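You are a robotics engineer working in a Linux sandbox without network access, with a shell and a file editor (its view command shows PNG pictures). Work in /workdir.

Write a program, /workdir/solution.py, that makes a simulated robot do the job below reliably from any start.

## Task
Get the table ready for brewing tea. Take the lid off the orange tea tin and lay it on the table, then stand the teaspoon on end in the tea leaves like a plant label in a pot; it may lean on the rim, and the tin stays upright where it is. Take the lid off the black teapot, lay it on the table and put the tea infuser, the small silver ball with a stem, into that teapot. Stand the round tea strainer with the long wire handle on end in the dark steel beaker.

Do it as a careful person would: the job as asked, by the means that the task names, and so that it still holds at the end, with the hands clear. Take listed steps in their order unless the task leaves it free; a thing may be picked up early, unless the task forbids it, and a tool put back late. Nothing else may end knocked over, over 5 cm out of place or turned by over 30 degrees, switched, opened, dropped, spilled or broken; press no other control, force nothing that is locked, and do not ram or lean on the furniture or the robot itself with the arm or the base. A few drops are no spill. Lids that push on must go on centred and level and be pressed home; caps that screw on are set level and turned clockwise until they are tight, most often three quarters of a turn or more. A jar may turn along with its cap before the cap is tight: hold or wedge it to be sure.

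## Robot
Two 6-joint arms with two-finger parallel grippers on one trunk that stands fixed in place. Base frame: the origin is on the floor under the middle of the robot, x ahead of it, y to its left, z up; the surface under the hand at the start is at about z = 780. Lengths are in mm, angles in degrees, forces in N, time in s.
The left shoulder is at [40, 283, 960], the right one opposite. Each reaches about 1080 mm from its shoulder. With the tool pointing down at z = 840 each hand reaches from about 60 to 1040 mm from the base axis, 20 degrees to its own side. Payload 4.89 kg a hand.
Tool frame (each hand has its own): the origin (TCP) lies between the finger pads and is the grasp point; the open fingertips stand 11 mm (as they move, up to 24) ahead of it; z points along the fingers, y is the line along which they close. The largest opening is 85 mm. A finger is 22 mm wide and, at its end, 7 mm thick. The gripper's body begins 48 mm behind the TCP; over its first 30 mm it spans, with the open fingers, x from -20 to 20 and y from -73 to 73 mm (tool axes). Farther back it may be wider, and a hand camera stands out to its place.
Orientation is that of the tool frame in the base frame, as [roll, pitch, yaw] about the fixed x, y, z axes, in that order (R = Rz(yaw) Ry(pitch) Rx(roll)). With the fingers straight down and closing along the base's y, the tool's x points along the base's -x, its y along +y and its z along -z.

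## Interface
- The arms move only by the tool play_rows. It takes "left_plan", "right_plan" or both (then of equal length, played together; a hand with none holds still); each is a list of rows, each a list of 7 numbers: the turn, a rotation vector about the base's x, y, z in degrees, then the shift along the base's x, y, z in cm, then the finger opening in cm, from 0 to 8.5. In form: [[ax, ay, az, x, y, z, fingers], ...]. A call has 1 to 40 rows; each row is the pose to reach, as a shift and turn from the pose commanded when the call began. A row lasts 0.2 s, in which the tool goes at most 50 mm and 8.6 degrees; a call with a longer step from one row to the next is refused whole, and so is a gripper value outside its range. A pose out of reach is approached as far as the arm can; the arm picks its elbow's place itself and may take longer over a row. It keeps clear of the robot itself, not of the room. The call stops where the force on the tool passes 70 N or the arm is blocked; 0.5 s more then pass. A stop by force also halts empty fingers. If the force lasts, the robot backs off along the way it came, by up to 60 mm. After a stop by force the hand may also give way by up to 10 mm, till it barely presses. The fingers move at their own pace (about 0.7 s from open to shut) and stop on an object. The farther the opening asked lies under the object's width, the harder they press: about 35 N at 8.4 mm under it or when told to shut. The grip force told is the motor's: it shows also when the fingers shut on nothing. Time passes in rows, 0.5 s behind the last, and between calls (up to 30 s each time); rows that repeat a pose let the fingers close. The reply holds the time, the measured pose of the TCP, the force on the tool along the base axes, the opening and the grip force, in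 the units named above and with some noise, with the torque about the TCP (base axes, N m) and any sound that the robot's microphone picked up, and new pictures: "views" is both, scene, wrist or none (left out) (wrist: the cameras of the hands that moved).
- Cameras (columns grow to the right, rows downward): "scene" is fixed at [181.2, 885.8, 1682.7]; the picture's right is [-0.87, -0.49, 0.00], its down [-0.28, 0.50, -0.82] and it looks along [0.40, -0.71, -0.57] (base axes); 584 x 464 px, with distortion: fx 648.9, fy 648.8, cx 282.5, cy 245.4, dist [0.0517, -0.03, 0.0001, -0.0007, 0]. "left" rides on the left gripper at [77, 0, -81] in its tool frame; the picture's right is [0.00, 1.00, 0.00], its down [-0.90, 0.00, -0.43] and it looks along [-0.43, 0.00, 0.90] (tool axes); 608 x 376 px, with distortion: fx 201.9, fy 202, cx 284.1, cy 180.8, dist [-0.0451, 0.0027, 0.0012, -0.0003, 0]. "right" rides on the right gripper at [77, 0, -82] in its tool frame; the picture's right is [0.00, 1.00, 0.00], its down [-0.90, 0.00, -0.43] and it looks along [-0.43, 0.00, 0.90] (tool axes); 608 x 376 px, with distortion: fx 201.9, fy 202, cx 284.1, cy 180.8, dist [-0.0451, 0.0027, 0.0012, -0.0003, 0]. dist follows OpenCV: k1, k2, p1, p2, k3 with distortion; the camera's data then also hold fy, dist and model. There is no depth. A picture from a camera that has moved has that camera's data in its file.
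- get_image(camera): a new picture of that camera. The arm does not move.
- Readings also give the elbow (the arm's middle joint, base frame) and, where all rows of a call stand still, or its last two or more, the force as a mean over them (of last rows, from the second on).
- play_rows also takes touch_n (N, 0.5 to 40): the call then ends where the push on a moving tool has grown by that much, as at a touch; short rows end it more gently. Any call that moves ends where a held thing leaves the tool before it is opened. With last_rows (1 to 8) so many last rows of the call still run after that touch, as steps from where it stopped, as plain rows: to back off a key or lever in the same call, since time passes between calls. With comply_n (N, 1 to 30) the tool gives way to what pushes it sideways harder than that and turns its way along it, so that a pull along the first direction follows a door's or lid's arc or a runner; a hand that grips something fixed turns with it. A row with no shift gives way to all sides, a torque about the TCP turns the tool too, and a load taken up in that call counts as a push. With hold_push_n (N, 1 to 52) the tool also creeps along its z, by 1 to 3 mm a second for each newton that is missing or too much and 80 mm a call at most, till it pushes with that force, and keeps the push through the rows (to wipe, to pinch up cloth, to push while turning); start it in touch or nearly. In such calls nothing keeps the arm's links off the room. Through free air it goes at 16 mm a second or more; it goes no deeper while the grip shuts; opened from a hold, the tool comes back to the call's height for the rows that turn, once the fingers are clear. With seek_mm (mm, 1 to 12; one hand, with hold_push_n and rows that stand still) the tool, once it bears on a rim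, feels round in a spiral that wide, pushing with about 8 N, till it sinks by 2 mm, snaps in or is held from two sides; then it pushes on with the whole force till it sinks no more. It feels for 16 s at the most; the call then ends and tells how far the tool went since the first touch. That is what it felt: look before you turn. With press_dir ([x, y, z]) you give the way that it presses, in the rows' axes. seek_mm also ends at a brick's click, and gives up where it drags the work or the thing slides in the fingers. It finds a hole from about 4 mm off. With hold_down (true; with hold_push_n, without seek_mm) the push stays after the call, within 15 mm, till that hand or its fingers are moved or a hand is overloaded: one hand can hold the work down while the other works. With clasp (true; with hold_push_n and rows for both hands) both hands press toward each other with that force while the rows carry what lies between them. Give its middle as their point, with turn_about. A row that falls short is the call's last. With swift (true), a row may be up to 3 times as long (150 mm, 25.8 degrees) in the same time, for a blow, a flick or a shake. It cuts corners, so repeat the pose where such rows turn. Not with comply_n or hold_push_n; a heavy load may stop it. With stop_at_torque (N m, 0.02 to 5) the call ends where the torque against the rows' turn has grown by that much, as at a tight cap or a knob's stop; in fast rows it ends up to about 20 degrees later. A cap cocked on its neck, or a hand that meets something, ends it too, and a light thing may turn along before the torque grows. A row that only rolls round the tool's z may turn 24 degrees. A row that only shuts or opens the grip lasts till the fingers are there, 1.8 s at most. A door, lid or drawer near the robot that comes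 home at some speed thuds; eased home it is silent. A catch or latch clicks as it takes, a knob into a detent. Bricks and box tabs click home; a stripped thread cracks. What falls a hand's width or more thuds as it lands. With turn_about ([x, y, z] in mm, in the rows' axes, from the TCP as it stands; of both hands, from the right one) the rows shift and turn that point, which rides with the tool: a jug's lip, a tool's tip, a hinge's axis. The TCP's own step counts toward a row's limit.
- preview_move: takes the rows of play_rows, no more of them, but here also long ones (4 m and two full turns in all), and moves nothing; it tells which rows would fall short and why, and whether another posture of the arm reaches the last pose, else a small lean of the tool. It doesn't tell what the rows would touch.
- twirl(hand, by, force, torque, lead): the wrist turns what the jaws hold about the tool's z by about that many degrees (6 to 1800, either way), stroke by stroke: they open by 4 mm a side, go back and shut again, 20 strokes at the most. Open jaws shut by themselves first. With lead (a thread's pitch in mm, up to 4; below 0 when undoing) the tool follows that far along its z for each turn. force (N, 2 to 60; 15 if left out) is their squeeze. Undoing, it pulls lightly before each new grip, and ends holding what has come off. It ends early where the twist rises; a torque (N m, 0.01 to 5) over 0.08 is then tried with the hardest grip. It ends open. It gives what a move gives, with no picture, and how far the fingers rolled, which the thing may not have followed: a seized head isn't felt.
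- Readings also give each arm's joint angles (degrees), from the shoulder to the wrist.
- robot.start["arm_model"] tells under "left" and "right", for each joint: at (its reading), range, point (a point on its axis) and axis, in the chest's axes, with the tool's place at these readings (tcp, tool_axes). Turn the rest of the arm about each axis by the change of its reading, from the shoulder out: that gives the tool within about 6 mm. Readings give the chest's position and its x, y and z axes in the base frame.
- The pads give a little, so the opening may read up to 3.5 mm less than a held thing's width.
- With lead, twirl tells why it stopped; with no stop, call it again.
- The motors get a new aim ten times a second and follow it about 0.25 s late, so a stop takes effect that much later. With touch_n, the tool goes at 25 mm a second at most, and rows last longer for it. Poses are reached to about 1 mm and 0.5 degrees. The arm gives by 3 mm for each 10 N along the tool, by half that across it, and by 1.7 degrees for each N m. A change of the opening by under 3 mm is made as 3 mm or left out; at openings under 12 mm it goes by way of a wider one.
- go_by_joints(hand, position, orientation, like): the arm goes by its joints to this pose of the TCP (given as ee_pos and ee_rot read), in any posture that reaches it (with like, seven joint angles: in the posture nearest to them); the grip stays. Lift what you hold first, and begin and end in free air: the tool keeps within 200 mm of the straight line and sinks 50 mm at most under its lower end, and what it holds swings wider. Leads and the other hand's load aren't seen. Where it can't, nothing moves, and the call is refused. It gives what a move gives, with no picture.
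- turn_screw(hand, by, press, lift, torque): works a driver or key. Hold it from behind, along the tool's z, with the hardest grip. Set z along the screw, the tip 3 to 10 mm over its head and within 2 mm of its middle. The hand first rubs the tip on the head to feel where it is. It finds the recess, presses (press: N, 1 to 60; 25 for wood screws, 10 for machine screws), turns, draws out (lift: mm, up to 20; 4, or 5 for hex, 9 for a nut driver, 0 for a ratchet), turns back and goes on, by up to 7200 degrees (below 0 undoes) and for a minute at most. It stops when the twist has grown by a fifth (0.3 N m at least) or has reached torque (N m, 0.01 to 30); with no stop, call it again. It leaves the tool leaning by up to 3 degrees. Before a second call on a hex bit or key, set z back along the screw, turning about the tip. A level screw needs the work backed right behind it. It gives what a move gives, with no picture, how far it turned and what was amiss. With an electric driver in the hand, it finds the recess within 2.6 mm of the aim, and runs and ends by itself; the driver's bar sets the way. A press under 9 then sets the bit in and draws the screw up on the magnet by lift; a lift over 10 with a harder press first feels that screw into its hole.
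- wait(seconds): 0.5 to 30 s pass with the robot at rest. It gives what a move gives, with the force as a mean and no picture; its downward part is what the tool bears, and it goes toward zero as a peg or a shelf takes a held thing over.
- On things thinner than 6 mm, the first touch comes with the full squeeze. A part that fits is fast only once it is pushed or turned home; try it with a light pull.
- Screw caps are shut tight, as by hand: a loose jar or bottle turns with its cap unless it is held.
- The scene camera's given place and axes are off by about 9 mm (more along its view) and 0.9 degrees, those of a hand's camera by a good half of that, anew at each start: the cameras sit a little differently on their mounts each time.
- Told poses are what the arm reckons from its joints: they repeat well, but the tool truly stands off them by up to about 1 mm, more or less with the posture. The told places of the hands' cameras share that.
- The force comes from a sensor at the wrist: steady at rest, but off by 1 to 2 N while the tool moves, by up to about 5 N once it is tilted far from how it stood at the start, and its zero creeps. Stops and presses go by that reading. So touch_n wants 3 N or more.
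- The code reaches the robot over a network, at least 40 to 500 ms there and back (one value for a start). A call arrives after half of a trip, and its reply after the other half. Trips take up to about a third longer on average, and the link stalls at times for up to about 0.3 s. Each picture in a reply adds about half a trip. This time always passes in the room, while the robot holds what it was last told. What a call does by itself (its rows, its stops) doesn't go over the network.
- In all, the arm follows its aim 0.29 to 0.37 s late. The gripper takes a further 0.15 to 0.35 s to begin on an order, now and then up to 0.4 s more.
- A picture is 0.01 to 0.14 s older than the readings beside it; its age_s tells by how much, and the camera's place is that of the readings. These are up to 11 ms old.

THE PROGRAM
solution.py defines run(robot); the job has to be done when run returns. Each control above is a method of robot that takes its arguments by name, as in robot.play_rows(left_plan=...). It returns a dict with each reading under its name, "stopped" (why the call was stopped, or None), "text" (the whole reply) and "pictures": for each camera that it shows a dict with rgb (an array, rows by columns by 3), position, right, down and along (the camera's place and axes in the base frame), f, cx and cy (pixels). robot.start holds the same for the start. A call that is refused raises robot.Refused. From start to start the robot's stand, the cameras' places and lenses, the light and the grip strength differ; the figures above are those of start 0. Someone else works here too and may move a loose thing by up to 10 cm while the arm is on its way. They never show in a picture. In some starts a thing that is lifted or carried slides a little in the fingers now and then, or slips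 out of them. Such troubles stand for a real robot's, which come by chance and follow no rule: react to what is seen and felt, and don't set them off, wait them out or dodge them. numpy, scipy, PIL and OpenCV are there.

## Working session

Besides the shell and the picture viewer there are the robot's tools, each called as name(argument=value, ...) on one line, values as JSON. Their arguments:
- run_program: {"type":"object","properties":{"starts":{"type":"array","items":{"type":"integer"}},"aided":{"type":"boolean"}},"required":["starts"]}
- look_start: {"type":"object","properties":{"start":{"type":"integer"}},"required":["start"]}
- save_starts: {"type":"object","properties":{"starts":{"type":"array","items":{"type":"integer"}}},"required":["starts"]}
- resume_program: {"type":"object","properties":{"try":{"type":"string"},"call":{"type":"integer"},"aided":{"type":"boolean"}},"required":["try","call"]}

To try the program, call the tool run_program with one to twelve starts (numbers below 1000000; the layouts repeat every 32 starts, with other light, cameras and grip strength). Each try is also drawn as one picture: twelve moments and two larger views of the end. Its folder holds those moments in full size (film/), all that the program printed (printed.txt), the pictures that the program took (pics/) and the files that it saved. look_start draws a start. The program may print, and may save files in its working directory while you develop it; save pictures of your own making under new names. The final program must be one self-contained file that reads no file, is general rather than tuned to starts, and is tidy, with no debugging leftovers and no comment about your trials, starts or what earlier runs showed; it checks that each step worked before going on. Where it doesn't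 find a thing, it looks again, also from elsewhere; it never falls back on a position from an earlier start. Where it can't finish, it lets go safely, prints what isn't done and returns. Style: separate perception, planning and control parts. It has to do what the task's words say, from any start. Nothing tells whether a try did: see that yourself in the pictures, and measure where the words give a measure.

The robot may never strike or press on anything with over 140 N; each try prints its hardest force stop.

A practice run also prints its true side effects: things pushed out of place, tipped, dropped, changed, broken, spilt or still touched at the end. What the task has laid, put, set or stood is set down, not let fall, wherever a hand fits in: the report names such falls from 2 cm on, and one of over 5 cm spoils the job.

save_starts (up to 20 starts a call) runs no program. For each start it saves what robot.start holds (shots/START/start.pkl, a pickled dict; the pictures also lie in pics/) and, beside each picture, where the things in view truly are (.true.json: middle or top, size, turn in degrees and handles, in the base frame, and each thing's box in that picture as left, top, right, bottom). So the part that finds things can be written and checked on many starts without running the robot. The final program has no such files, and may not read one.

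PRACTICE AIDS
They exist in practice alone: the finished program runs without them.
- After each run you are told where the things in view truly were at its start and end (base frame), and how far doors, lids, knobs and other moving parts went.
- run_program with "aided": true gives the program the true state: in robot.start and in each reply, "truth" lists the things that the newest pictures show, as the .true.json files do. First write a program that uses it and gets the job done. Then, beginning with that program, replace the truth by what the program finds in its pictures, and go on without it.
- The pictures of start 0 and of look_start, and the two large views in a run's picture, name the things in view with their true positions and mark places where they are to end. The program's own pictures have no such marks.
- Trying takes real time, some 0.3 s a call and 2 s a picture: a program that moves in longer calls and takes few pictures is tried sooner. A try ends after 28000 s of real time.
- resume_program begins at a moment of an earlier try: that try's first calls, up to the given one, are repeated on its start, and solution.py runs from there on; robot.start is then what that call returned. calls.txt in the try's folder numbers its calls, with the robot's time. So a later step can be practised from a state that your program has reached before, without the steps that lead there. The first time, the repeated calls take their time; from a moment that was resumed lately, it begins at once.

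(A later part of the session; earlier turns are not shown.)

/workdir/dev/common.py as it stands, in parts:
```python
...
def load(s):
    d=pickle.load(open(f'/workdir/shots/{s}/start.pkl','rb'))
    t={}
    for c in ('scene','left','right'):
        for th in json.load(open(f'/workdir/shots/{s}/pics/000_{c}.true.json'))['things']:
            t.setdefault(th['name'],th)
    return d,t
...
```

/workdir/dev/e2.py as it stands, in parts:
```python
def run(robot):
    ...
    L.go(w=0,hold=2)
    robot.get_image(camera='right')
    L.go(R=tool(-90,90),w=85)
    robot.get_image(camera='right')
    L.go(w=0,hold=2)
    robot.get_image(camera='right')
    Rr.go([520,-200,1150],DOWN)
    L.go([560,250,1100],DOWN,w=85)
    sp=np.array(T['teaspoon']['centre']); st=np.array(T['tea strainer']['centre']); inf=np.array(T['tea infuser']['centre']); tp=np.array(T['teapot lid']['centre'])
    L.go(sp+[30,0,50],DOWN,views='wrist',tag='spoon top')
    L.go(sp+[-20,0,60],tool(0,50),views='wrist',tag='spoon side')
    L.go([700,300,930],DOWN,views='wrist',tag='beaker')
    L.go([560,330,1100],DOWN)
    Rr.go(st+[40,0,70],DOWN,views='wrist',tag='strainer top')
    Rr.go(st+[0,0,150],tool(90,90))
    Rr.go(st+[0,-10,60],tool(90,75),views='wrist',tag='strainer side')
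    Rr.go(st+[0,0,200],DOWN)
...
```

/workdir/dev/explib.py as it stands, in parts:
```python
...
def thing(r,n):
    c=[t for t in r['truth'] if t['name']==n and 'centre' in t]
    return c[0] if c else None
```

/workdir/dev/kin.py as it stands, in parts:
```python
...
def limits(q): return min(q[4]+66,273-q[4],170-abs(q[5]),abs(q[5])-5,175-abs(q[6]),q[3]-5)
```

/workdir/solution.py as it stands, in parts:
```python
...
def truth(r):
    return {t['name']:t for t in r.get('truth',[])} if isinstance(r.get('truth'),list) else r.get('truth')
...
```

View /workdir/dev/z.png

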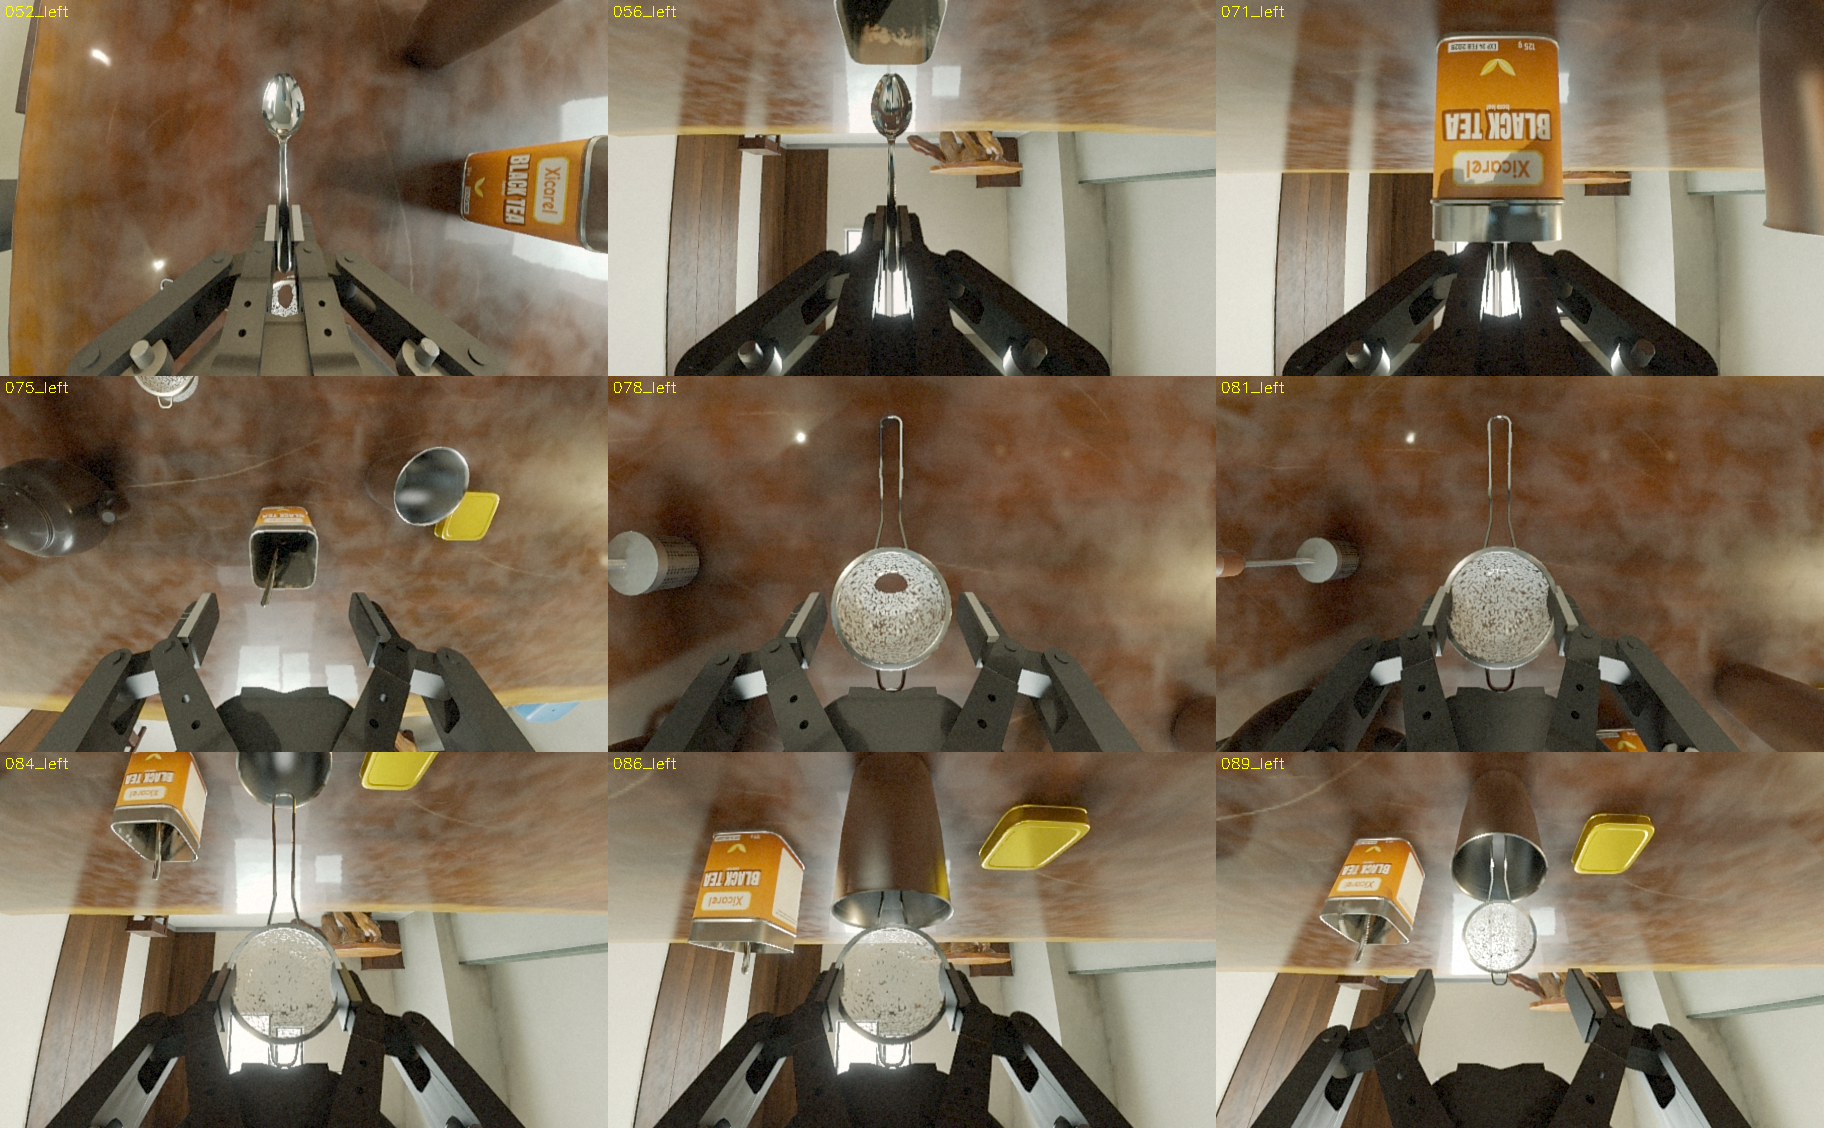

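```bash
mkdir -p /workdir/dev/src; cd /workdir/dev/src; cat > 10_geometry.py <<'E'
"""Sets the table for brewing tea with a two-armed robot.

Parts: geometry, perception (what lies where), planning (which poses and
paths are free), control (rows for the arms) and the job itself.
Lengths are in mm and angles in degrees; poses are in the base frame.
"""
from collections import namedtuple

import cv2
import numpy as np
from scipy.optimize import least_squares
from scipy.spatial.transform import Rotation

# =============================================================================
# Geometry
# =============================================================================

TABLE = 780.0
UP = np.array([0.0, 0.0, 1.0])
HANDS = ("left", "right")


class Trouble(Exception):
    """A step did not go as planned; the message says how."""


def vec(x, y, z):
    return np.array([x, y, z], float)


def unit(v):
    return v / np.linalg.norm(v, axis=-1, keepdims=True)


def turn(axis, degrees):
    """The rotation by so many degrees about an axis."""
    return Rotation.from_rotvec(np.radians(degrees) * unit(np.asarray(axis, float))).as_matrix()


def turn_vector(R):
    return Rotation.from_matrix(R).as_rotvec(degrees=True)


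def level(heading):
    """The horizontal direction with this heading."""
    return vec(np.cos(np.radians(heading)), np.sin(np.radians(heading)), 0)


def heading_of(v):
    return float(np.degrees(np.arctan2(v[1], v[0])))


class Pose(namedtuple("Pose", "p R")):
    """A frame: its origin p and its axes, the columns of R."""

    def __matmul__(self, other):
        return Pose(self.p + self.R @ other.p, self.R @ other.R)

    def inverse(self):
        return Pose(-self.R.T @ self.p, self.R.T)

    def at(self, points):
        """Where points given in this frame lie."""
        return self.p + np.asarray(points, float) @ self.R.T

    def shifted(self, by):
        return Pose(self.p + by, self.R)

    def turned(self, R, about):
        return Pose(about + R @ (self.p - about), R @ self.R)

    def backed(self, by):
        """Drawn back along its own z."""
        return self.shifted(-by * self.R[:, 2])

    @property
    def yaw(self):
        return heading_of(self.R[:, 0])


def standing(x, y, yaw=0.0, height=0.0):
    """The frame of a thing that stands upright at some height over the table."""
    return Pose(vec(x, y, TABLE + height), turn(UP, yaw))


def aimed(heading, slope):
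    """Tool axes that point along heading and down by slope, the camera underneath.

    Past a slope of 90 the tool points back, toward its camera's side.
    """
    z = level(heading) * np.cos(np.radians(slope)) - UP * np.sin(np.radians(slope))
    y = level(heading + 90)
    return np.column_stack([np.cross(y, z), y, z])


def fingertip(opening):
    """How far the fingertips stand ahead of the TCP at this opening."""
    return float(np.sqrt(57.15 ** 2 - (opening / 2 - 5.2) ** 2) - 32.6)
E
cat > 40_planning.py <<'E'


# =============================================================================
# Planning
# =============================================================================

ROW_STEP, ROW_TURN = 40.0, 7.5      # the longest row that is planned
AMPLE, LEAST = 25.0, 6.0            # clearances: all that is wanted, the least accepted


class Arm:
    """Kinematics of one arm, in its posture with the elbow up."""

    UPPER, FORE, ASIDE, WRIST, HAND = 425.0, 392.0, 134.0, 100.0, 242.0

    def __init__(self, name, start):
        model = start["arm_model"][name]
        self.side = 1 if name == "right" else -1
        self.base = np.array(start["chest position"]) + model["point"][0]
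        self.limits = np.delete(np.array(model["range"]), 2, axis=0)
        self.limits[2, 0] = 8.0      # keep off the stretched elbow
        self.limits[4, 0] = 20.0     # and off the straight wrist

    def _plane(self, swing):
        along = level(self.side * swing)
        return along, np.cross(UP, along)

    def joints(self, pose):
        """The six joint angles for a tool pose, or None if it is out of reach."""
        x, z = pose.R[:, 0], pose.R[:, 2]
        wrist = pose.p - self.HAND * z - self.base
        radius = np.hypot(wrist[0], wrist[1])
        if radius < 2 * self.ASIDE:
            return None
        swing = self.side * heading_of(wrist) - np.degrees(np.arcsin(self.ASIDE / radius))
        along, across = self._plane(swing)
        link = np.cross(z, across)
        link /= np.linalg.norm(link) + 1e-9
        r, _, h = np.array([along, across, UP]) @ (wrist - self.WRIST * link)
        cosine = (r * r + h * h - self.UPPER ** 2 - self.FORE ** 2) / (2 * self.UPPER * self.FORE)
        if abs(cosine) > 1:
            return None
        elbow = np.arccos(cosine)
        shoulder = np.arctan2(r, h) - np.arctan2(self.FORE * np.sin(elbow),
                                                 self.UPPER + self.FORE * cosine)
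        pitch = shoulder + elbow - np.arctan2(link @ along, link[2]) + np.pi / 2
        bend = np.arctan2(z @ np.cross(across, link), self.side * z @ across)
        roll = self.side * np.arctan2(np.cross(-link, x) @ z, -link @ x)
        q = np.r_[swing, np.degrees([shoulder, elbow, pitch, bend, roll])]
        q[3] = (q[3] + 76) % 360 - 76
        inside = (q > self.limits[:, 0] + 1) & (q < self.limits[:, 1] - 1)
        return q if inside.all() else None

    def body(self, q):
        """The tool pose at these joint angles, and balls (x, y, z, r) that cover the arm."""
        along, across = self._plane(q[0])
        inward = self.side * across

        def leaning(angle):
            return np.sin(np.radians(angle)) * along + np.cos(np.radians(angle)) * UP

        elbow = self.base + self.UPPER * leaning(q[1])
        first = elbow + self.FORE * leaning(q[1] + q[2]) + self.ASIDE * inward
        link = leaning(q[1] + q[2] - q[3] + 90)
        wrist = first + self.WRIST * link
        bend, roll = np.radians(q[4]), np.radians(self.side * q[5])
        z = np.cos(bend) * inward + np.sin(bend) * np.cross(across, link)
        x = -np.cos(roll) * link - np.sin(roll) * np.cross(z, link)
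        tubes = ((self.base + 138 * inward, elbow + 138 * inward, 56, 9),
                 (elbow + 150 * inward, elbow + 20 * inward, 60, 4),
                 (elbow + 7 * inward, first - 127 * inward, 44, 11),
                 (first - 147 * inward, first + 5 * inward, 43, 6),
                 (first - 15 * link, wrist, 43, 5),
                 (wrist - 20 * z, wrist + 100 * z, 43, 5))
        balls = np.vstack([np.column_stack([np.linspace(a, b, n), np.full(n, r)])
                           for a, b, r, n in tubes])
        return Pose(wrist + self.HAND * z, np.column_stack([x, np.cross(z, x), z])), balls


def gripper_balls(opening):
    """Balls that cover the gripper and its camera in the tool frame; the last four are the fingers."""
    half, tip = opening / 2, fingertip(opening)
    balls = [(0, 0, -120, 42), (0, 0, -90, 38), (0, -18, -66, 22), (0, 18, -66, 22),
             (83, 0, -95, 21), (55, 0, -108, 12)]
    for side in (-1, 1):
        balls += [(0, side * (half + 17), tip - 54, 19), (0, side * (45 + half / 4), -62, 19),
                  (0, side * 52, -84, 18)]
    balls += [(0, side * (half + 5), tip - back, 11) for side in (-1, 1) for back in (11, 28)]
    return np.array(balls, float)


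def moved_balls(pose, balls):
    return np.column_stack([pose.at(balls[:, :3]), balls[:, 3]])


def gap_between(balls, others):
    apart = np.linalg.norm(balls[:, None, :3] - others[None, :, :3], axis=2)
    return (apart - balls[:, None, 3] - others[None, :, 3]).min()


def gap_to_posts(balls, posts):
    """The gap between balls and upright cylinders (x, y, top, r) that stand on the table."""
    if not len(posts):
        return np.inf
    beside = np.linalg.norm(balls[:, None, :2] - posts[None, :, :2], axis=2) - posts[None, :, 3]
    above = balls[:, None, 2] - posts[None, :, 2]
    apart = np.where((beside > 0) & (above > 0), np.hypot(beside, above), np.maximum(beside, above))
    return (apart - balls[:, None, 3]).min()


def straight(start, goal, step=ROW_STEP, turn_step=ROW_TURN, about=None):
    """Poses a row apart on the straight way; it is the way of the point about (tool frame)."""
    about = np.zeros(3) if about is None else about
    way, spin = goal.at(about) - start.at(about), turn_vector(goal.R @ start.R.T)
    rows = max(1, int(np.ceil(max(np.linalg.norm(goal.p - start.p) / step,
                                  np.linalg.norm(spin) / turn_step))))
    poses = []
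    for part in np.arange(1, rows + 1) / rows:
        R = Rotation.from_rotvec(part * spin, degrees=True).as_matrix() @ start.R
        poses.append(Pose(start.at(about) + part * way - R @ about, R))
    return poses


class Planner:
    """Judges poses and finds paths among the things whose places are known."""

    def __init__(self, start, places, hands):
        self.arms = {name: Arm(name, start) for name in HANDS}
        self.places, self.hands = places, hands

    def posts(self, without=()):
        found = [SHAPES[thing].posts(pose) for thing, pose in self.places.items()
                 if thing not in without]
        return np.vstack(found) if found else np.zeros((0, 4))

    def balls(self, name, pose, opening):
        """Balls over a whole arm at a tool pose, or None if that is out of reach."""
        q = self.arms[name].joints(pose)
        if q is None:
            return None
        return np.vstack([self.arms[name].body(q)[1], moved_balls(pose, gripper_balls(opening))])

    def present_balls(self, name):
        hand = self.hands[name]
        return np.vstack([self.arms[name].body(hand.joints)[1],
                          moved_balls(hand.pose, gripper_balls(hand.opening))])

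    def room(self, name, poses, opening, without=(), load=None, other=None):
        """The least clearance over some tool poses; minus infinity if one is out of reach.

        without: things that may be touched; load: balls of a held thing in the
        tool frame; other: balls of the other arm.
        """
        posts, least = self.posts(without), np.inf
        for pose in poses:
            balls = self.balls(name, pose, opening)
            if balls is None:
                return -np.inf
            least = min(least, (balls[:-4, 2] - balls[:-4, 3]).min() - TABLE)
            if load is not None:
                balls = np.vstack([balls, moved_balls(pose, load)])
            least = min(least, gap_to_posts(balls, posts))
            if other is not None:
                least = min(least, gap_between(balls, other) - 12)
        return least

    @staticmethod
    def best(options, what):
        """The choice of the option (room, cost, choice) with most room for its cost."""
        options = [option for option in options if option[0] >= LEAST]
        if not options:
            raise Trouble(f"there is no room to {what}")
        return max(options, key=lambda option: min(option[0], AMPLE) - option[1])[2]

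    # ----- paths -----

    def _raised(self, name, pose, height):
        """The pose lifted to a height, and drawn in as far as the arm needs for that."""
        arm = self.arms[name]
        inward = unit((arm.base - pose.p) * (1, 1, 0))
        for drawn in range(0, 300, 20):
            lifted = pose.shifted(max(0, height - pose.p[2]) * UP + drawn * inward)
            if arm.joints(lifted) is not None:
                return lifted
        return pose

    def _by_joints(self, name, a, b):
        """Poses a row apart on the way from joint angles a to b."""
        arm = self.arms[name]
        rows = 1
        while True:
            poses = [arm.body(q)[0] for q in np.linspace(a, b, rows + 1)]
            excess = max(max(np.linalg.norm(v.p - u.p) / ROW_STEP,
                             np.linalg.norm(turn_vector(v.R @ u.R.T)) / ROW_TURN)
                         for u, v in zip(poses, poses[1:]))
            if excess <= 1:
                return poses[1:]
            rows = max(rows + 1, int(rows * excess))

    def path(self, name, goal):
        """The lowest roomy path from where a hand is to a goal."""
        arm, hand = self.arms[name], self.hands[name]
        other = self.present_balls(other_hand(name))
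        if arm.joints(goal) is None:
            raise Trouble(f"the {name} hand cannot reach its goal")

        def room(poses):
            least = self.room(name, poses, hand.opening, load=hand.load, other=other)
            if hand.load is not None:
                low = min((pose.at(hand.load[:, :3])[:, 2] - hand.load[:, 3]).min() for pose in poses)
                least = min(least, low - TABLE)
            return least

        wanted = min(AMPLE, room([hand.pose]), room([goal])) - 2
        ways = [[]]
        for height in TABLE + np.array([120, 160, 200, 250, 300, 360, 420]):
            if height > min(hand.pose.p[2], goal.p[2]):
                ways.append([self._raised(name, pose, height) for pose in (hand.pose, goal)])
        ways.append([ways[-1][0], resting(name), ways[-1][1]] if ways[-1] else [resting(name)])
        options = []
        for way in ways:
            stops = [hand.joints] + [arm.joints(pose) for pose in way + [goal]]
            stops = [q for q in stops if q is not None]
            poses = [pose for a, b in zip(stops, stops[1:]) if np.abs(b - a).max() > 0.2
                     for pose in self._by_joints(name, a, b)] or [goal]
            options.append((room(poses), 0, poses))
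            if options[-1][0] >= max(wanted, 0):
                return poses
        return self.best(options, f"move the {name} hand")

    # ----- places to work from -----

    def view(self, point, distance, names=HANDS, heading=0):
        """A hand and a pose from which its camera sees a point from about that far."""
        options = []
        for name in names:
            for slope in (90, 75, 60):
                for swing in (0, -30, 30):
                    R = aimed(heading + swing, slope)
                    for further in (0, 40):
                        pose = Pose(point - R @ (CAMERA_AT + (distance + further) * CAMERA_AIM), R)
                        cost = ((90 - slope) + abs(swing) + further) / 10
                        cost += np.linalg.norm(point - self.arms[name].base) / 40
                        options.append((self.room(name, [pose], 85), cost, (name, pose)))
        return self.best(options, "look from")

    def tin_grips(self, tin):
        """Hands and poses for holding the tin's body and for pulling its lid off."""
        holds, pulls = [], []
        for name in HANDS:
            for heading in tin.yaw + np.arange(4) * 90:
                for slope, height in ((35, 55), (42, 55), (42, 50), (30, 58)):
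                    grip = Pose(tin.p + height * UP - 18 * level(heading), aimed(heading, slope))
                    room = self.room(name, [grip, grip.backed(35), grip.backed(70)], 85,
                                     without=("tin", "tin lid"))
                    if room >= LEAST:
                        holds.append((room, abs(slope - 35) / 3, name, grip,
                                      self.balls(name, grip, 74)))
                for slope in (90, 80, 70, 60, 50, 100, 110, 120, 130):
                    R = aimed(heading, slope)
                    grip = Pose(tin.p + TIN_LID_GRIP * UP - (fingertip(85) - 3) * R[:, 2], R)
                    room = self.room(name, [grip, grip.shifted(55 * UP)], 85,
                                     without=("tin", "tin lid"))
                    if room >= LEAST:
                        pulls.append((room, abs(slope - 90) / 3, name, grip,
                                      self.balls(name, grip, 85)))
        options = [(min(hold[0], pull[0], gap_between(hold[4], pull[4]) - 12), hold[1] + pull[1],
                    (hold[2], hold[3], pull[2], pull[3]))
                   for hold in holds for pull in pulls if hold[2] != pull[2]]
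        return self.best(options, "hold the tin with both hands")

    def grip(self, thing, grips, opening, without=(), then=None):
        """The best hand and grip out of grips, a list of (cost, tool pose in the thing's frame).

        then(name, grip) is the room that the hand has where it takes the thing.
        """
        place, options = self.places[thing], []
        for name in HANDS:
            far = np.linalg.norm(place.p - self.arms[name].base) / 40
            for cost, grip in grips:
                pose = place @ grip
                room = self.room(name, [pose, pose.shifted(50 * UP)], opening,
                                 without=(thing, *without))
                if room >= LEAST and then is not None:
                    room = min(room, then(name, grip))
                options.append((room, cost + far, (name, grip)))
        return self.best(options, f"take the {thing}")

    def laying(self, name, thing, held, radius, is_bare):
        """The tool pose that lays a held thing on the nearest free spot of the table."""
        hand, posts = self.hands[name], self.posts()
        now = hand.pose @ held
        near, far = posts[:, :2].min(axis=0) - (0, 130), posts[:, :2].max(axis=0) + 130
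        steps = np.arange(-400, 401, 20)
        spots = now.p[:2] + np.stack(np.meshgrid(steps, steps), -1).reshape(-1, 2)
        spots = spots[((spots > near + radius) & (spots < far)).all(axis=1)]
        free = (np.linalg.norm(spots[:, None] - posts[None, :, :2], axis=2) - posts[:, 3]).min(axis=1)
        spots, free = spots[free > radius + 35], free[free > radius + 35]
        costs = np.linalg.norm(spots - now.p[:2], axis=1) - 3 * np.minimum(free - radius, 70)
        other, options = self.present_balls(other_hand(name)), []
        for spot in spots[np.argsort(costs)]:
            pose = standing(*spot, now.yaw) @ held.inverse()
            room = self.room(name, [pose, pose.shifted(40 * UP), pose.shifted(110 * UP)], 85,
                             other=other)
            if room >= LEAST and is_bare(spot, radius + 15):
                options.append((room, len(options) / 4, pose))
                if room >= AMPLE:
                    break
        return self.best(options, f"lay the {thing} down")

    def standing_in(self, name, vessel, foot, axis, foot_place, opening, lean=0.0):
        """Options (room, cost, pose) for standing a held thing on end in a vessel.

        foot and axis: the thing's lower end and the way toward it, in the tool
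        frame; foot_place(heading): where the foot goes with the tool on that heading.
        """
        options = []
        down = Rotation.align_vectors([vec(0, 0, -1), vec(1, 0, 0)], [axis, vec(-1, 0, 0)],
                                      weights=[np.inf, 1])[0].as_matrix()
        outward = heading_of(self.places[vessel].p - self.arms[name].base)
        for swing in range(-90, 91, 15):
            R = turn(UP, outward + swing) @ down
            pose = Pose(foot_place(outward + swing) - R @ foot, R)
            leant = pose.turned(turn(level(outward + swing + 90), -lean), pose.at(foot))
            room = self.room(name, [pose.shifted(135 * UP), pose.shifted(60 * UP), pose, leant,
                                    leant.backed(60)], opening, without=(vessel,))
            options.append((room, abs(swing) / 15, pose))
        return options


def other_hand(name):
    return HANDS[1 - HANDS.index(name)]


def resting(name):
    """Where a hand waits, clear of the work."""
    return Pose(vec(470, 400 if name == "left" else -400, TABLE + 340), aimed(0, 90))
E
cat > 50_control.py <<'E'


# =============================================================================
# Control
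# =============================================================================

class Hand:
    """Plays rows on one arm and keeps its readings."""

    def __init__(self, robot, name):
        self.robot, self.name = robot, name
        self._read(robot.start)
        self.aim = self.pose                 # the pose last commanded
        self.asked = min(self.opening, 85.0)  # the opening last commanded
        self.load = None                     # balls over the held thing, in the tool frame

    def _read(self, reply):
        name = self.name
        self.pose = Pose(np.array(reply[f"{name}_ee_pos"], float),
                         Rotation.from_euler("xyz", reply[f"{name}_ee_rot"], degrees=True).as_matrix())
        self.joints = np.delete(np.array(reply[f"{name}_joint angles"], float), 2)
        self.opening = float(reply[f"{name}_width"])
        self.force = np.array(reply[f"{name}_ft_force"], float)
        self.torque = np.array(reply[f"{name}_torque"], float)

    def _call(self, poses, **options):
        rows = [[*map(float, turn_vector(pose.R @ self.aim.R.T)),
                 *map(float, (pose.p - self.aim.p) / 10), self.asked / 10] for pose in poses]
        reply = self.robot.play_rows(**{f"{self.name}_plan": rows}, views="none", **options)
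        self._read(reply)
        self.aim = self.pose if reply["stopped"] else poses[-1]
        return reply["stopped"]

    def play(self, poses, **options):
        """Goes through poses a row apart; returns why it stopped, or None."""
        for first in range(0, len(poses), 22):
            stopped = self._call(poses[first:first + 22], **options)
            if stopped:
                return stopped
        if np.linalg.norm(self.pose.p - self.aim.p) > 12:
            self.aim = self.pose
            return "it fell short"
        return None

    def follow(self, poses):
        """Goes through free air."""
        stopped = self.play(straight(self.aim, poses[0]) + poses[1:])
        if stopped:
            raise Trouble(f"the {self.name} hand stopped on its way: {stopped}")

    def move(self, goal, step=20.0):
        self.follow(straight(self.aim, goal, step))

    def feel(self, goal, step=4.0, force=4.0, about=None):
        """Goes slowly to a goal; returns whether something stopped it before."""
        return bool(self.play(straight(self.aim, goal, step, 2.0, about), touch_n=force))

    def fingers(self, opening):
        """Opens or shuts the fingers; returns the opening that they come to."""
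        self.asked = float(opening)
        self._call([self.aim] * 3)
        return self.opening

    def picture(self):
        reply = self.robot.get_image(camera=self.name)
        return reply["pictures"][self.name]
E
cd ..; python3 - <<'E'
import re
src=open('src/10_geometry.py').read()+open('src/40_planning.py').read()
exec(src)
from common import load
d,t=load(0)
for h in HANDS:
    a=Arm(h,d)
    for q in ([20,30,60,130,50,40],[-10,20,80,20,120,-70]):
        p,b=a.body(np.array(q,float)); print(a.joints(p).round(2))
    print(a.body(np.delete(d[h+'_joint angles'],2))[0].p, d[h+'_ee_pos'])
import time; t0=time.time()
for i in range(300): a.body(a.joints(p))
print((time.time()-t0)/300)
E
```

```text
[ 20.  30.  60. 130.  50.  40.]
[-10.  20.  80.  20. 120. -70.]
[ 517.05805104  217.1396766  1181.75501955] [517.1, 216.6, 1181.4]
[ 20.  30.  60. 130.  50.  40.]
[-10.  20.  80.  20. 120. -70.]
[ 459.57467846 -114.80977435 1190.6494796 ] [459.9, -115.2, 1191.3]
0.0005348618825276693
```

```bash
cd /workdir/dev; cat > stub_20.py <<'E'

import pickle
CAMERA_AT, CAMERA_AIM = vec(77, 0, -81), unit(vec(-0.26, 0, 0.96))
TIN_LID_GRIP = 105.0
class Shape:
    def __init__(s, balls): s.balls = np.array(balls, float)
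    def posts(s, pose):
        b = moved_balls(pose, s.balls); b[:, 2] += s.tops; return b
def shape(rows):
    rows=np.array(rows,float); s=Shape(rows[:,:4]); s.tops=rows[:,4]; return s
SHAPES = {
 "tin": shape([(a,b,100,18,13) for a in (-20,0,20) for b in (-20,0,20)]),
 "tin lid": shape([(a,b,9,14,9) for a in (-28,0,28) for b in (-28,0,28)]),
 "spoon": shape([(x,0,6,8,6) for x in range(-62,25,14)]+[(38,0,7,15,7),(55,0,7,15,7)]),
 "strainer": shape([(x,0,4+(x+88)*.25,9,3) for x in range(-84,20,15)]+[(51,0,26,34,20),(85,0,45,9,3)]),
 "beaker": shape([(0,0,66,39,39)]),
 "teapot": shape([(0,0,50,63,57),(75,0,50,18,18),(102,0,92,15,15),(-80,0,75,14,20),(-100,0,70,14,20)]),
 "teapot lid": shape([(a,b,12,20,10) for a,b in ((20,0),(-20,0),(0,20),(0,-20),(14,14),(-14,14),(14,-14),(-14,-14))]+[(0,0,27,9,9)]),
 "infuser": shape([(0,0,21,23,22),(0,0,60,8,8),(0,0,80,8,8),(0,0,101,9,9)]),
}
TRUE={"tin":"tea tin","tin lid":"lid","spoon":"teaspoon","strainer":"tea strainer","beaker":"steel beaker","teapot":"dark teapot","teapot lid":"teapot lid","infuser":"tea infuser"}
class Sight:
    def __init__(s, robot, hands):
        s.robot, s.hands, s.places, s.n, s.truth = robot, hands, {}, 0, {}
        s.take(robot.start); s.held=set()
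    def take(s, reply):
        for k,n in TRUE.items():
            for t in reply['truth']:
                if t['name']==n and 'centre' in t: s.truth[k]=t
    def pose(s,k):
        t=s.truth[k]; c=t['centre']; yaw=t['yaw']
        if k=='teapot': yaw+=180; c=np.array(c)-3*level(yaw)
        if k in('tin','tin lid'): yaw=(yaw+45)%90-45
        return standing(c[0],c[1],yaw,max(0,t['foot_top_z'][0]-780))
    def snap(s,name,tag):
        r=s.robot.get_image(camera=name); s.take(r); h=s.hands[name]
        p=dict(r['pictures'][name]); p.update(tag=tag,hand=name,truth=dict(s.truth),seen=[t['name'] for t in r['truth']],
            reads={k:v for k,v in r.items() if k.startswith(('left_','right_'))})
        p['png']=cv2.imencode('.png',p.pop('rgb'))[1].tobytes()
        pickle.dump(p,open(f'd{s.n:03d}.pkl','wb')); s.n+=1
        if h.load is not None:
            k=h.thing; t=s.truth[k]; print(f"   [{r['time_s']}] {tag}: {k} in hand", h.pose.inverse().at(t['centre']).round(), 'yaw',t['yaw'],'tilt',t['tilt'],'w',h.opening, 'tcp',h.pose.p.round())
    def locate(s,name,k,tag):
        s.snap(name,tag); new=s.pose(k); d=np.linalg.norm(new.p-s.places[k].p) if k in s.places else 0
        if d>2: print('   MOVED',k,tag,round(d),s.truth[k], 'tcp',s.hands[name].pose.p.round())
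        s.places[k]=new; return d
E
cat > stub_60.py <<'E'

class Job:
    def __init__(s, robot):
        s.robot=robot
        s.hands={n:Hand(robot,n) for n in HANDS}
        s.sight=Sight(robot,s.hands); s.places=s.sight.places
        s.plan=Planner(robot.start,s.places,s.hands)
    def go(s,name,goal):
        s.hands[name].follow(s.plan.path(name,goal))
    def use(s,name):
        o=other_hand(name)
        if np.linalg.norm(s.hands[o].pose.p-resting(o).p)>20: s.go(o,resting(o))
        return s.hands[name]
    def survey(s):
        for name in ('right','left'):
            side=1 if name=='left' else -1
            s.use(name)
            for k,(x,y,z,hd,sl) in enumerate(((540,200,1080,0,90),(760,180,1030,0,85),(680,200,1040,-90*side,90),(640,200,1030,0,60))):
                s.go(name,Pose(vec(x,side*y,z),aimed(hd,sl))); s.sight.snap(name,f'survey{k}')
        for k in TRUE:
            if k in s.sight.truth: s.places[k]=s.sight.pose(k)
        print(sorted(s.places))
    def inspect(s,k,h=0,name=None):
        name,pose=s.plan.view(s.places[k].p+h*UP,190,*([[name]] if name else []))
        s.use(name); s.go(name,pose); s.sight.locate(name,k,'inspect '+k)
    def hold(s,hand,k):
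        held=hand.pose.inverse()@s.places.pop(k)
        hand.load=moved_balls(held,SHAPES[k].balls); hand.thing=k; return held
    def lay(s,hand,k,held,radius,opening):
        pose=s.plan.laying(hand.name,k,held,radius,lambda *a:True)
        s.go(hand.name,pose.shifted(35*UP)); s.sight.snap(hand.name,'over spot '+k)
        t=hand.feel(pose.shifted(-8*UP)); print('  set',k,t,(hand.pose.p-pose.p).round(1))
        hand.fingers(opening); hand.load=None
        hand.move(hand.aim.shifted(60*UP)); s.sight.locate(hand.name,k,'laid '+k); print('  laid',s.sight.truth[k])
    def open_tin(s):
        s.inspect('tin lid',18); s.places['tin']=s.sight.pose('tin')
        hn,hg,pn,pg=s.plan.tin_grips(s.places['tin']); H,P=s.hands[hn],s.hands[pn]
        print('tin grips',hn,hg.R[:,2].round(2),pn,pg.R[:,2].round(2),pg.R[:,0].round(2))
        s.go(pn,pg.shifted(55*UP)); s.sight.locate(pn,'tin lid','hover lid')
        s.go(hn,hg.backed(75)); s.sight.locate(hn,'tin','before hold')
        print('  hold stop',H.feel(hg,5,5)); s.sight.locate(pn,'tin lid','held tin')
        print('  hold',H.fingers(0))
        P.move(pg.shifted(24*UP)); s.sight.locate(pn,'tin lid','near lid')
        print('  lid stop',P.feel(pg,3,4),(P.pose.p-pg.p).round(1)); s.sight.locate(pn,'tin lid','at lid')
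        print('  lid',P.fingers(0))
        held=s.hold(P,'tin lid')
        P.move(P.aim.shifted(12*UP),2); P.move(P.aim.shifted(38*UP),10); s.sight.snap(pn,'lifted tin lid')
        s.lay(P,'tin lid',held,50,85)
        H.fingers(85); H.move(hg.backed(75),10)
    def take(s,k,grips,opening,without=(),then=None,touch=False,lift=50):
        for attempt in range(4):
            name,grip=s.plan.grip(k,grips,opening,without,then); hand=s.use(name)
            pose=s.places[k]@grip
            hand.asked=opening
            s.go(name,pose.shifted(50*UP))
            if s.sight.locate(name,k,'hover '+k)>2: continue
            t=hand.feel(pose.shifted(-3*UP*touch),4,3 if touch else 4); print('  down',k,name,grip.R[:,2].round(2),t,(hand.pose.p-pose.p).round(1))
            if touch: hand.move(hand.aim.shifted(1.2*UP))
            if s.sight.locate(name,k,'at '+k)>2: hand.move(hand.aim.shifted(50*UP)); continue
            print('  grip',k,hand.fingers(0),hand.force)
            held=s.hold(hand,k)
            hand.move(hand.aim.shifted(lift*UP),10); s.sight.snap(name,'lifted '+k)
            return hand,held
    def plant_spoon(s):
        s.inspect('tin',113); s.inspect('spoon',5)
        grips=[]
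        for tilt in (35,30,25,20):
            R=aimed(180,90+tilt); low=fingertip(12)*R[:,2]-11*R[:,0]
            grips.append(((35-tilt)/2,Pose(vec(-40,0,0)-low,R)))
        def options(name,held):
            foot=held.at((70,0,7)); axis=unit(foot-held.at((-70,0,3)))
            return s.plan.standing_in(name,'tin',foot,axis,lambda h:s.places['tin'].p+4*UP+8*level(h),25)
        hand,held=s.take('spoon',grips,28,then=lambda n,g:max(o[0] for o in options(n,g.inverse())),touch=True)
        pose=s.plan.best(options(hand.name,held),'plant'); print('  plant',pose.R[:,2].round(2),pose.p.round())
        s.go(hand.name,pose.shifted(135*UP)); s.sight.locate(hand.name,'tin','over tin')
        hand.feel(pose.shifted(90*UP),5,4); s.sight.snap(hand.name,'in tin')
        print('  plant stop',hand.feel(pose.shifted(-3*UP),4,3),(hand.pose.p-pose.p).round(1)); s.sight.snap(hand.name,'planted')
        hand.fingers(28); hand.load=None; hand.move(hand.aim.backed(60),10); s.sight.snap(hand.name,'released spoon'); print('  spoon',s.sight.truth['spoon'])
        s.places['spoon']=Pose(s.places['tin'].p+75*UP,turn((0,1,0),90))
        s.inspect('tin',113)
    def knob_grips(s,height,opening):
        return [(abs(h)/30+(90-sl)/3,Pose(height*UP-(fingertip(opening)-5)*aimed(h,sl)[:,2],aimed(h,sl))) for h in range(-90,91,30) for sl in (90,75)]
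    def open_teapot(s):
        s.inspect('teapot lid',25); s.places['teapot lid']=standing(*s.places['teapot lid'].p[:2],0,98)
        orig=s.sight.pose
        s.sight.pose=lambda k:(Pose(orig(k).p,np.eye(3)) if k in('teapot lid','infuser') else orig(k))
        hand,held=s.take('teapot lid',s.knob_grips(28,17),45,without=('teapot',),lift=40)
        s.lay(hand,'teapot lid',held,39,45)
    def put_infuser(s):
        s.inspect('teapot',107); s.inspect('infuser',50)
        hand,held=s.take('infuser',s.knob_grips(97,15),45)
        pose=standing(*s.places['teapot'].p[:2],(hand.pose@held).yaw,7)@held.inverse()
        s.go(hand.name,pose.shifted(125*UP)); s.sight.locate(hand.name,'teapot','over teapot')
        print('  infuser stop',hand.feel(pose.shifted(-6*UP),4,3),(hand.pose.p-pose.p).round(1)); s.sight.snap(hand.name,'infuser in')
        hand.fingers(26); hand.load=None; hand.move(hand.aim.shifted(60*UP),10); s.sight.snap(hand.name,'released infuser'); print('  infuser',s.sight.truth['infuser'])
    def stand_strainer(s):
        s.inspect('beaker',105); s.inspect('strainer',30)
        grips=[]
        for tilt in (30,25,20,35):
            R=aimed(0,90+tilt); grips.append((abs(30-tilt)/2,Pose(vec(51,0,37)-2*R[:,2],R)))
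        lean=12
        def options(name,held):
            foot=held.at((-92,0,2)); axis=unit(foot-held.at((51,0,37)))
            return s.plan.standing_in(name,'beaker',foot,axis,lambda h:s.places['beaker'].p+4*UP-10*level(h),85,lean)
        hand,held=s.take('strainer',grips,85,then=lambda n,g:max(o[0] for o in options(n,g.inverse())))
        pose=s.plan.best(options(hand.name,held),'stand'); print('  stand',pose.R[:,2].round(2),pose.p.round())
        s.go(hand.name,pose.shifted(135*UP)); s.sight.locate(hand.name,'beaker','over beaker')
        print('  stand stop',hand.feel(pose.shifted(-5*UP),4,3),(hand.pose.p-pose.p).round(1)); s.sight.snap(hand.name,'strainer in')
        foot=held.at((-92,0,2)); up=hand.aim.shifted(0.7*UP)
        leant=up.turned(turn(level(heading_of(up.R[:,2])+90),-lean),up.at(foot))
        print('  lean stop',hand.feel(leant,4,3,foot)); s.sight.snap(hand.name,'strainer leant')
        hand.fingers(85); hand.load=None; hand.move(hand.aim.backed(60),10); s.sight.snap(hand.name,'released strainer'); print('  strainer',s.sight.truth['strainer'])
        hand.move(hand.aim.backed(60),20); s.robot.wait(seconds=10); s.sight.snap(hand.name,'stood strainer'); print('  strainer',s.sight.truth['strainer'])

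def run(robot):
    j=Job(robot)
    j.survey()
    for step in (j.open_tin,j.plant_spoon,j.open_teapot,j.put_infuser,j.stand_strainer):
        try: step()
        except Trouble as e:
            print('TROUBLE',step.__name__,e)
            for n,h in j.hands.items():
                print(n,h.pose.p,h.opening); j.sight.snap(n,'trouble'); 
            robot.wait(seconds=2); j.sight.take(robot.get_image(camera='scene'))
            for k,t in j.sight.truth.items(): print('   ',t)
            return
E
cat src/10_geometry.py stub_20.py src/40_planning.py src/50_control.py stub_60.py > ../solution.py
```

```text
(no output)
```

run_program(starts=[3], aided=true)

```text
start 3: the program crashed; ended at 61 s after 37 calls; force stops 0; side effects: tea tin is still touched; tea tin/cap is still touched; picture: runs/009_start3/film.png
truly, at the start (base frame, mm): tea strainer middle [630.0, 20.0, 804.0], turned 0.0 degrees; beaker top [800.0, 300.0, 784.0], turned -90.0 degrees; tea tin middle [880.0, 150.0, 836.0], turned -90.0 degrees; teaspoon middle [710.0, 180.0, 787.0], turned 90.0 degrees; tea tin top [880.0, 150.0, 784.0], turned -90.0 degrees; teapot lid middle [830.0, -150.0, 896.0], turned -90.0 degrees; slab table guest end top [920.0, 0.0, 780.0], turned -90.0 degrees; tea infuser middle [650.0, -150.0, 835.0], turned -90.0 degrees; steel beaker middle [800.0, 300.0, 833.0], turned -90.0 degrees; lid middle [880.0, 150.0, 887.0], turned -90.0 degrees
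truly, at the end (base frame, mm): tea strainer middle [630.0, 20.0, 804.0], turned 0.0 degrees; beaker top [800.0, 300.0, 784.0], turned -90.0 degrees; tea tin middle [880.0, 150.0, 836.0], turned -90.0 degrees; teaspoon middle [710.0, 180.0, 787.0], turned 90.0 degrees; tea tin top [880.0, 150.0, 784.0], turned -90.0 degrees; teapot lid middle [830.0, -150.0, 896.0], turned -90.0 degrees; slab table guest end top [920.0, 0.0, 780.0], turned -90.0 degrees; tea infuser middle [650.0, -150.0, 835.0], turned -90.0 degrees; lid middle [880.0, 150.0, 936.0], turned -90.0 degrees; steel beaker middle [800.0, 300.0, 833.0], turned -90.0 degrees; dark teapot middle [830.0, -147.0, 833.0], turned -90.0 degrees
['beaker', 'infuser', 'spoon', 'strainer', 'teapot', 'teapot lid', 'tin', 'tin lid']
tin grips right [ 0.74  0.   -0.67] left [-0.  0. -1.] [ 1. -0. -0.]
  hold stop False
  hold 73.7
  lid stop False [0.2 0.4 0.1]
  lid 81.6
Traceback (most recent call last):
  File "solution.py", line 666, in run
    try: step()
         ~~~~^^
  File "solution.py", line 594, in open_tin
    P.move(P.aim.shifted(12*UP),2); P.move(P.aim.shifted(38*UP),10); s.sight.snap(pn,'lifted tin lid')
                                                                     ~~~~~~~~~~~~^^^^^^^^^^^^^^^^^^^^^
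  File "solution.py", line 140, in snap
    k=h.thing; t=s.truth[k]; print(f"   [{r['time_s']}] {tag}: {k} in hand", h.pose.inverse().at(t['centre']).round(), 'yaw',t['yaw'],'tilt',t['tilt'],'w',h.opening, 'tcp',h.pose.p.round())
                                          ~^^^^^^^^^^
KeyError: 'time_s'
```

```bash
cd /workdir/runs/009*; ls | head -80 | tr '\n' ' '; sed -e "s/'size': [^]]*\], //" printed.txt | cut -c1-200
```

```text
calls.txt d000.pkl d001.pkl d002.pkl d003.pkl d004.pkl d005.pkl d006.pkl d007.pkl d008.pkl d009.pkl d010.pkl d011.pkl d012.pkl d013.pkl d014.pkl film film.png pics printed.txt solution.py ['beaker', 'infuser', 'spoon', 'strainer', 'teapot', 'teapot lid', 'tin', 'tin lid']
tin grips right [ 0.74  0.   -0.67] left [-0.  0. -1.] [ 1. -0. -0.]
  hold stop False
  hold 73.7
  lid stop False [0.2 0.4 0.1]
  lid 81.6
Traceback (most recent call last):
  File "solution.py", line 666, in run
    try: step()
         ~~~~^^
  File "solution.py", line 594, in open_tin
    P.move(P.aim.shifted(12*UP),2); P.move(P.aim.shifted(38*UP),10); s.sight.snap(pn,'lifted tin lid')
                                                                     ~~~~~~~~~~~~^^^^^^^^^^^^^^^^^^^^^
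  File "solution.py", line 140, in snap
    k=h.thing; t=s.truth[k]; print(f"   [{r['time_s']}] {tag}: {k} in hand", h.pose.inverse().at(t['centre']).round(), 'yaw',t['yaw'],'tilt',t['tilt'],'w',h.opening, 'tcp',h.pose.p.round())
                                          ~^^^^^^^^^^
KeyError: 'time_s'
```

```bash
cd /workdir/dev; sed -i "s/\[{r\['time_s'\]}\] //; s/reads={k:v for k,v in r.items() if k.startswith(('left_','right_'))})/tool={n:(x.pose.p,x.pose.R,x.opening,x.joints) for n,x in s.hands.items()},holding=(h.thing if h.load is not None else None))/" stub_20.py; cat src/10_geometry.py stub_20.py src/40_planning.py src/50_control.py stub_60.py > ../solution.py
```

```text
(no output)
```

run_program(starts=[3], aided=true)

```text
start 3: the program ran to its end; ended at 251 s after 135 calls; force stops 0; side effects: none; picture: runs/010_start3/film.png
truly, at the start (base frame, mm): tea strainer middle [630.0, 20.0, 804.0], turned 0.0 degrees; beaker top [800.0, 300.0, 784.0], turned -90.0 degrees; tea tin middle [880.0, 150.0, 836.0], turned -90.0 degrees; teaspoon middle [710.0, 180.0, 787.0], turned 90.0 degrees; tea tin top [880.0, 150.0, 784.0], turned -90.0 degrees; teapot lid middle [830.0, -150.0, 896.0], turned -90.0 degrees; slab table guest end top [920.0, 0.0, 780.0], turned -90.0 degrees; tea infuser middle [650.0, -150.0, 835.0], turned -90.0 degrees; steel beaker middle [800.0, 300.0, 833.0], turned -90.0 degrees; lid middle [880.0, 150.0, 887.0], turned -90.0 degrees
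truly, at the end (base frame, mm): tea strainer middle [771.0, 305.0, 877.0], turned -32.0 degrees; beaker top [800.0, 300.0, 784.0], turned -90.0 degrees; tea tin middle [880.0, 150.0, 836.0], turned -90.0 degrees; teaspoon middle [881.0, 132.0, 852.0], turned 74.0 degrees; tea tin top [880.0, 150.0, 784.0], turned -90.0 degrees; teapot lid middle [710.0, -270.0, 798.0], turned -90.0 degrees; slab table guest end top [920.0, 0.0, 780.0], turned -90.0 degrees; tea infuser middle [829.0, -151.0, 842.0], turned -90.0 degrees; guest teapot top [830.0, -150.0, 787.0], turned -90.0 degrees; steel beaker middle [800.0, 300.0, 833.0], turned -90.0 degrees; lid middle [940.0, 391.0, 789.0], turned -90.0 degrees
0. 43.] yaw -9.0 tilt 92 w 8.4 tcp [ 865.  154. 1034.]
   in tin: spoon in hand [25. -0. 42.] yaw -9.0 tilt 92 w 8.4 tcp [866. 155. 988.]
  plant stop True [-0.4  0.5 -1.1]
   planted: spoon in hand [25.  0. 42.] yaw -10.0 tilt 92 w 8.4 tcp [866. 155. 898.]
  spoon {'name': 'teaspoon', 'centre': [883.0, 143.0, 855.0], 'size': [140.0, 29.0, 14.0], 'yaw': 52.0, 'tilt': 92, 'foot_top_z': [784.0, 926.0], 'handles': [[882.0, 141.0, 874.0]]}
  down teapot lid right [ 0.  0. -1.] False [-0.1  0.3  0.1]
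  grip teapot lid 18.0 [ 0.1 -0.3  0.7]
   lifted teapot lid: teapot lid in hand [-1. -0. 30.] yaw -90.0 tilt 0 w 18.0 tcp [ 829. -150.  966.]
   over spot teapot lid: teapot lid in hand [-0. -0. 30.] yaw -90.0 tilt 0 w 18.0 tcp [ 709. -270.  863.]
  set teapot lid True [ 0.3  0.3 -0.3]
  laid {'name': 'teapot lid', 'centre': [710.0, -270.0, 798.0], 'size': [77.0, 77.0, 36.0], 'yaw': -90.0, 'tilt': 0, 'foot_top_z': [780.0, 816.0], 'handles': [[710.0, -270.0, 812.0]]}
  down infuser right [ 0.  0. -1.] False [-0.6  0.1 -0.2]
  grip infuser 16.1 [ 0.1 -0.2  0.5]
   lifted infuser: infuser in hand [-1.  0. 62.] yaw -90.0 tilt 0 w 16.1 tcp [ 649. -150.  947.]
   over teapot: infuser in hand [-0.  0. 61.] yaw -90.0 tilt 0 w 16.1 tcp [ 829. -150. 1028.]
  infuser stop True [-0.2 -0.1  0.6]
   infuser in: infuser in hand [ 0. -1. 62.] yaw -90.0 tilt 0 w 16.1 tcp [ 829. -150.  904.]
  infuser {'name': 'tea infuser', 'centre': [829.0, -151.0, 842.0], 'size': [42.0, 42.0, 110.0], 'yaw': -90.0, 'tilt': 0, 'foot_top_z': [787.0, 897.0]}
  down strainer left [-0.5  -0.   -0.87] False [ 0.3  0.1 -0.1]
  grip strainer 64.5 [-0.3  0.7  0.1]
   lifted strainer: strainer in hand [38. -1. 39.] yaw 0.0 tilt 0 w 64.5 tcp [683.  20. 869.]
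  stand [ 0.72 -0.11 -0.69] [789. 302. 933.]
   over beaker: strainer in hand [37. -0. 40.] yaw -10.0 tilt 76 w 64.5 tcp [ 789.  302. 1068.]
  stand stop True [ 0.3  0.  -0.3]
   strainer in: strainer in hand [37.  0. 39.] yaw -10.0 tilt 76 w 64.5 tcp [789. 302. 933.]
  lean stop False
   strainer leant: strainer in hand [37.  0. 40.] yaw -19.0 tilt 88 w 64.5 tcp [758. 307. 930.]
  strainer {'name': 'tea strainer', 'centre': [771.0, 305.0, 877.0], 'size': [184.0, 65.0, 47.0], 'yaw': -32.0, 'tilt': 89, 'foot_top_z': [784.0, 969.0], 'handles': [[780.0, 304.0, 836.0]]}
  strainer {'name': 'tea strainer', 'centre': [771.0, 305.0, 877.0], 'size': [184.0, 65.0, 47.0], 'yaw': -32.0, 'tilt': 89, 'foot_top_z': [784.0, 969.0], 'handles': [[780.0, 304.0, 836.0]]}
```

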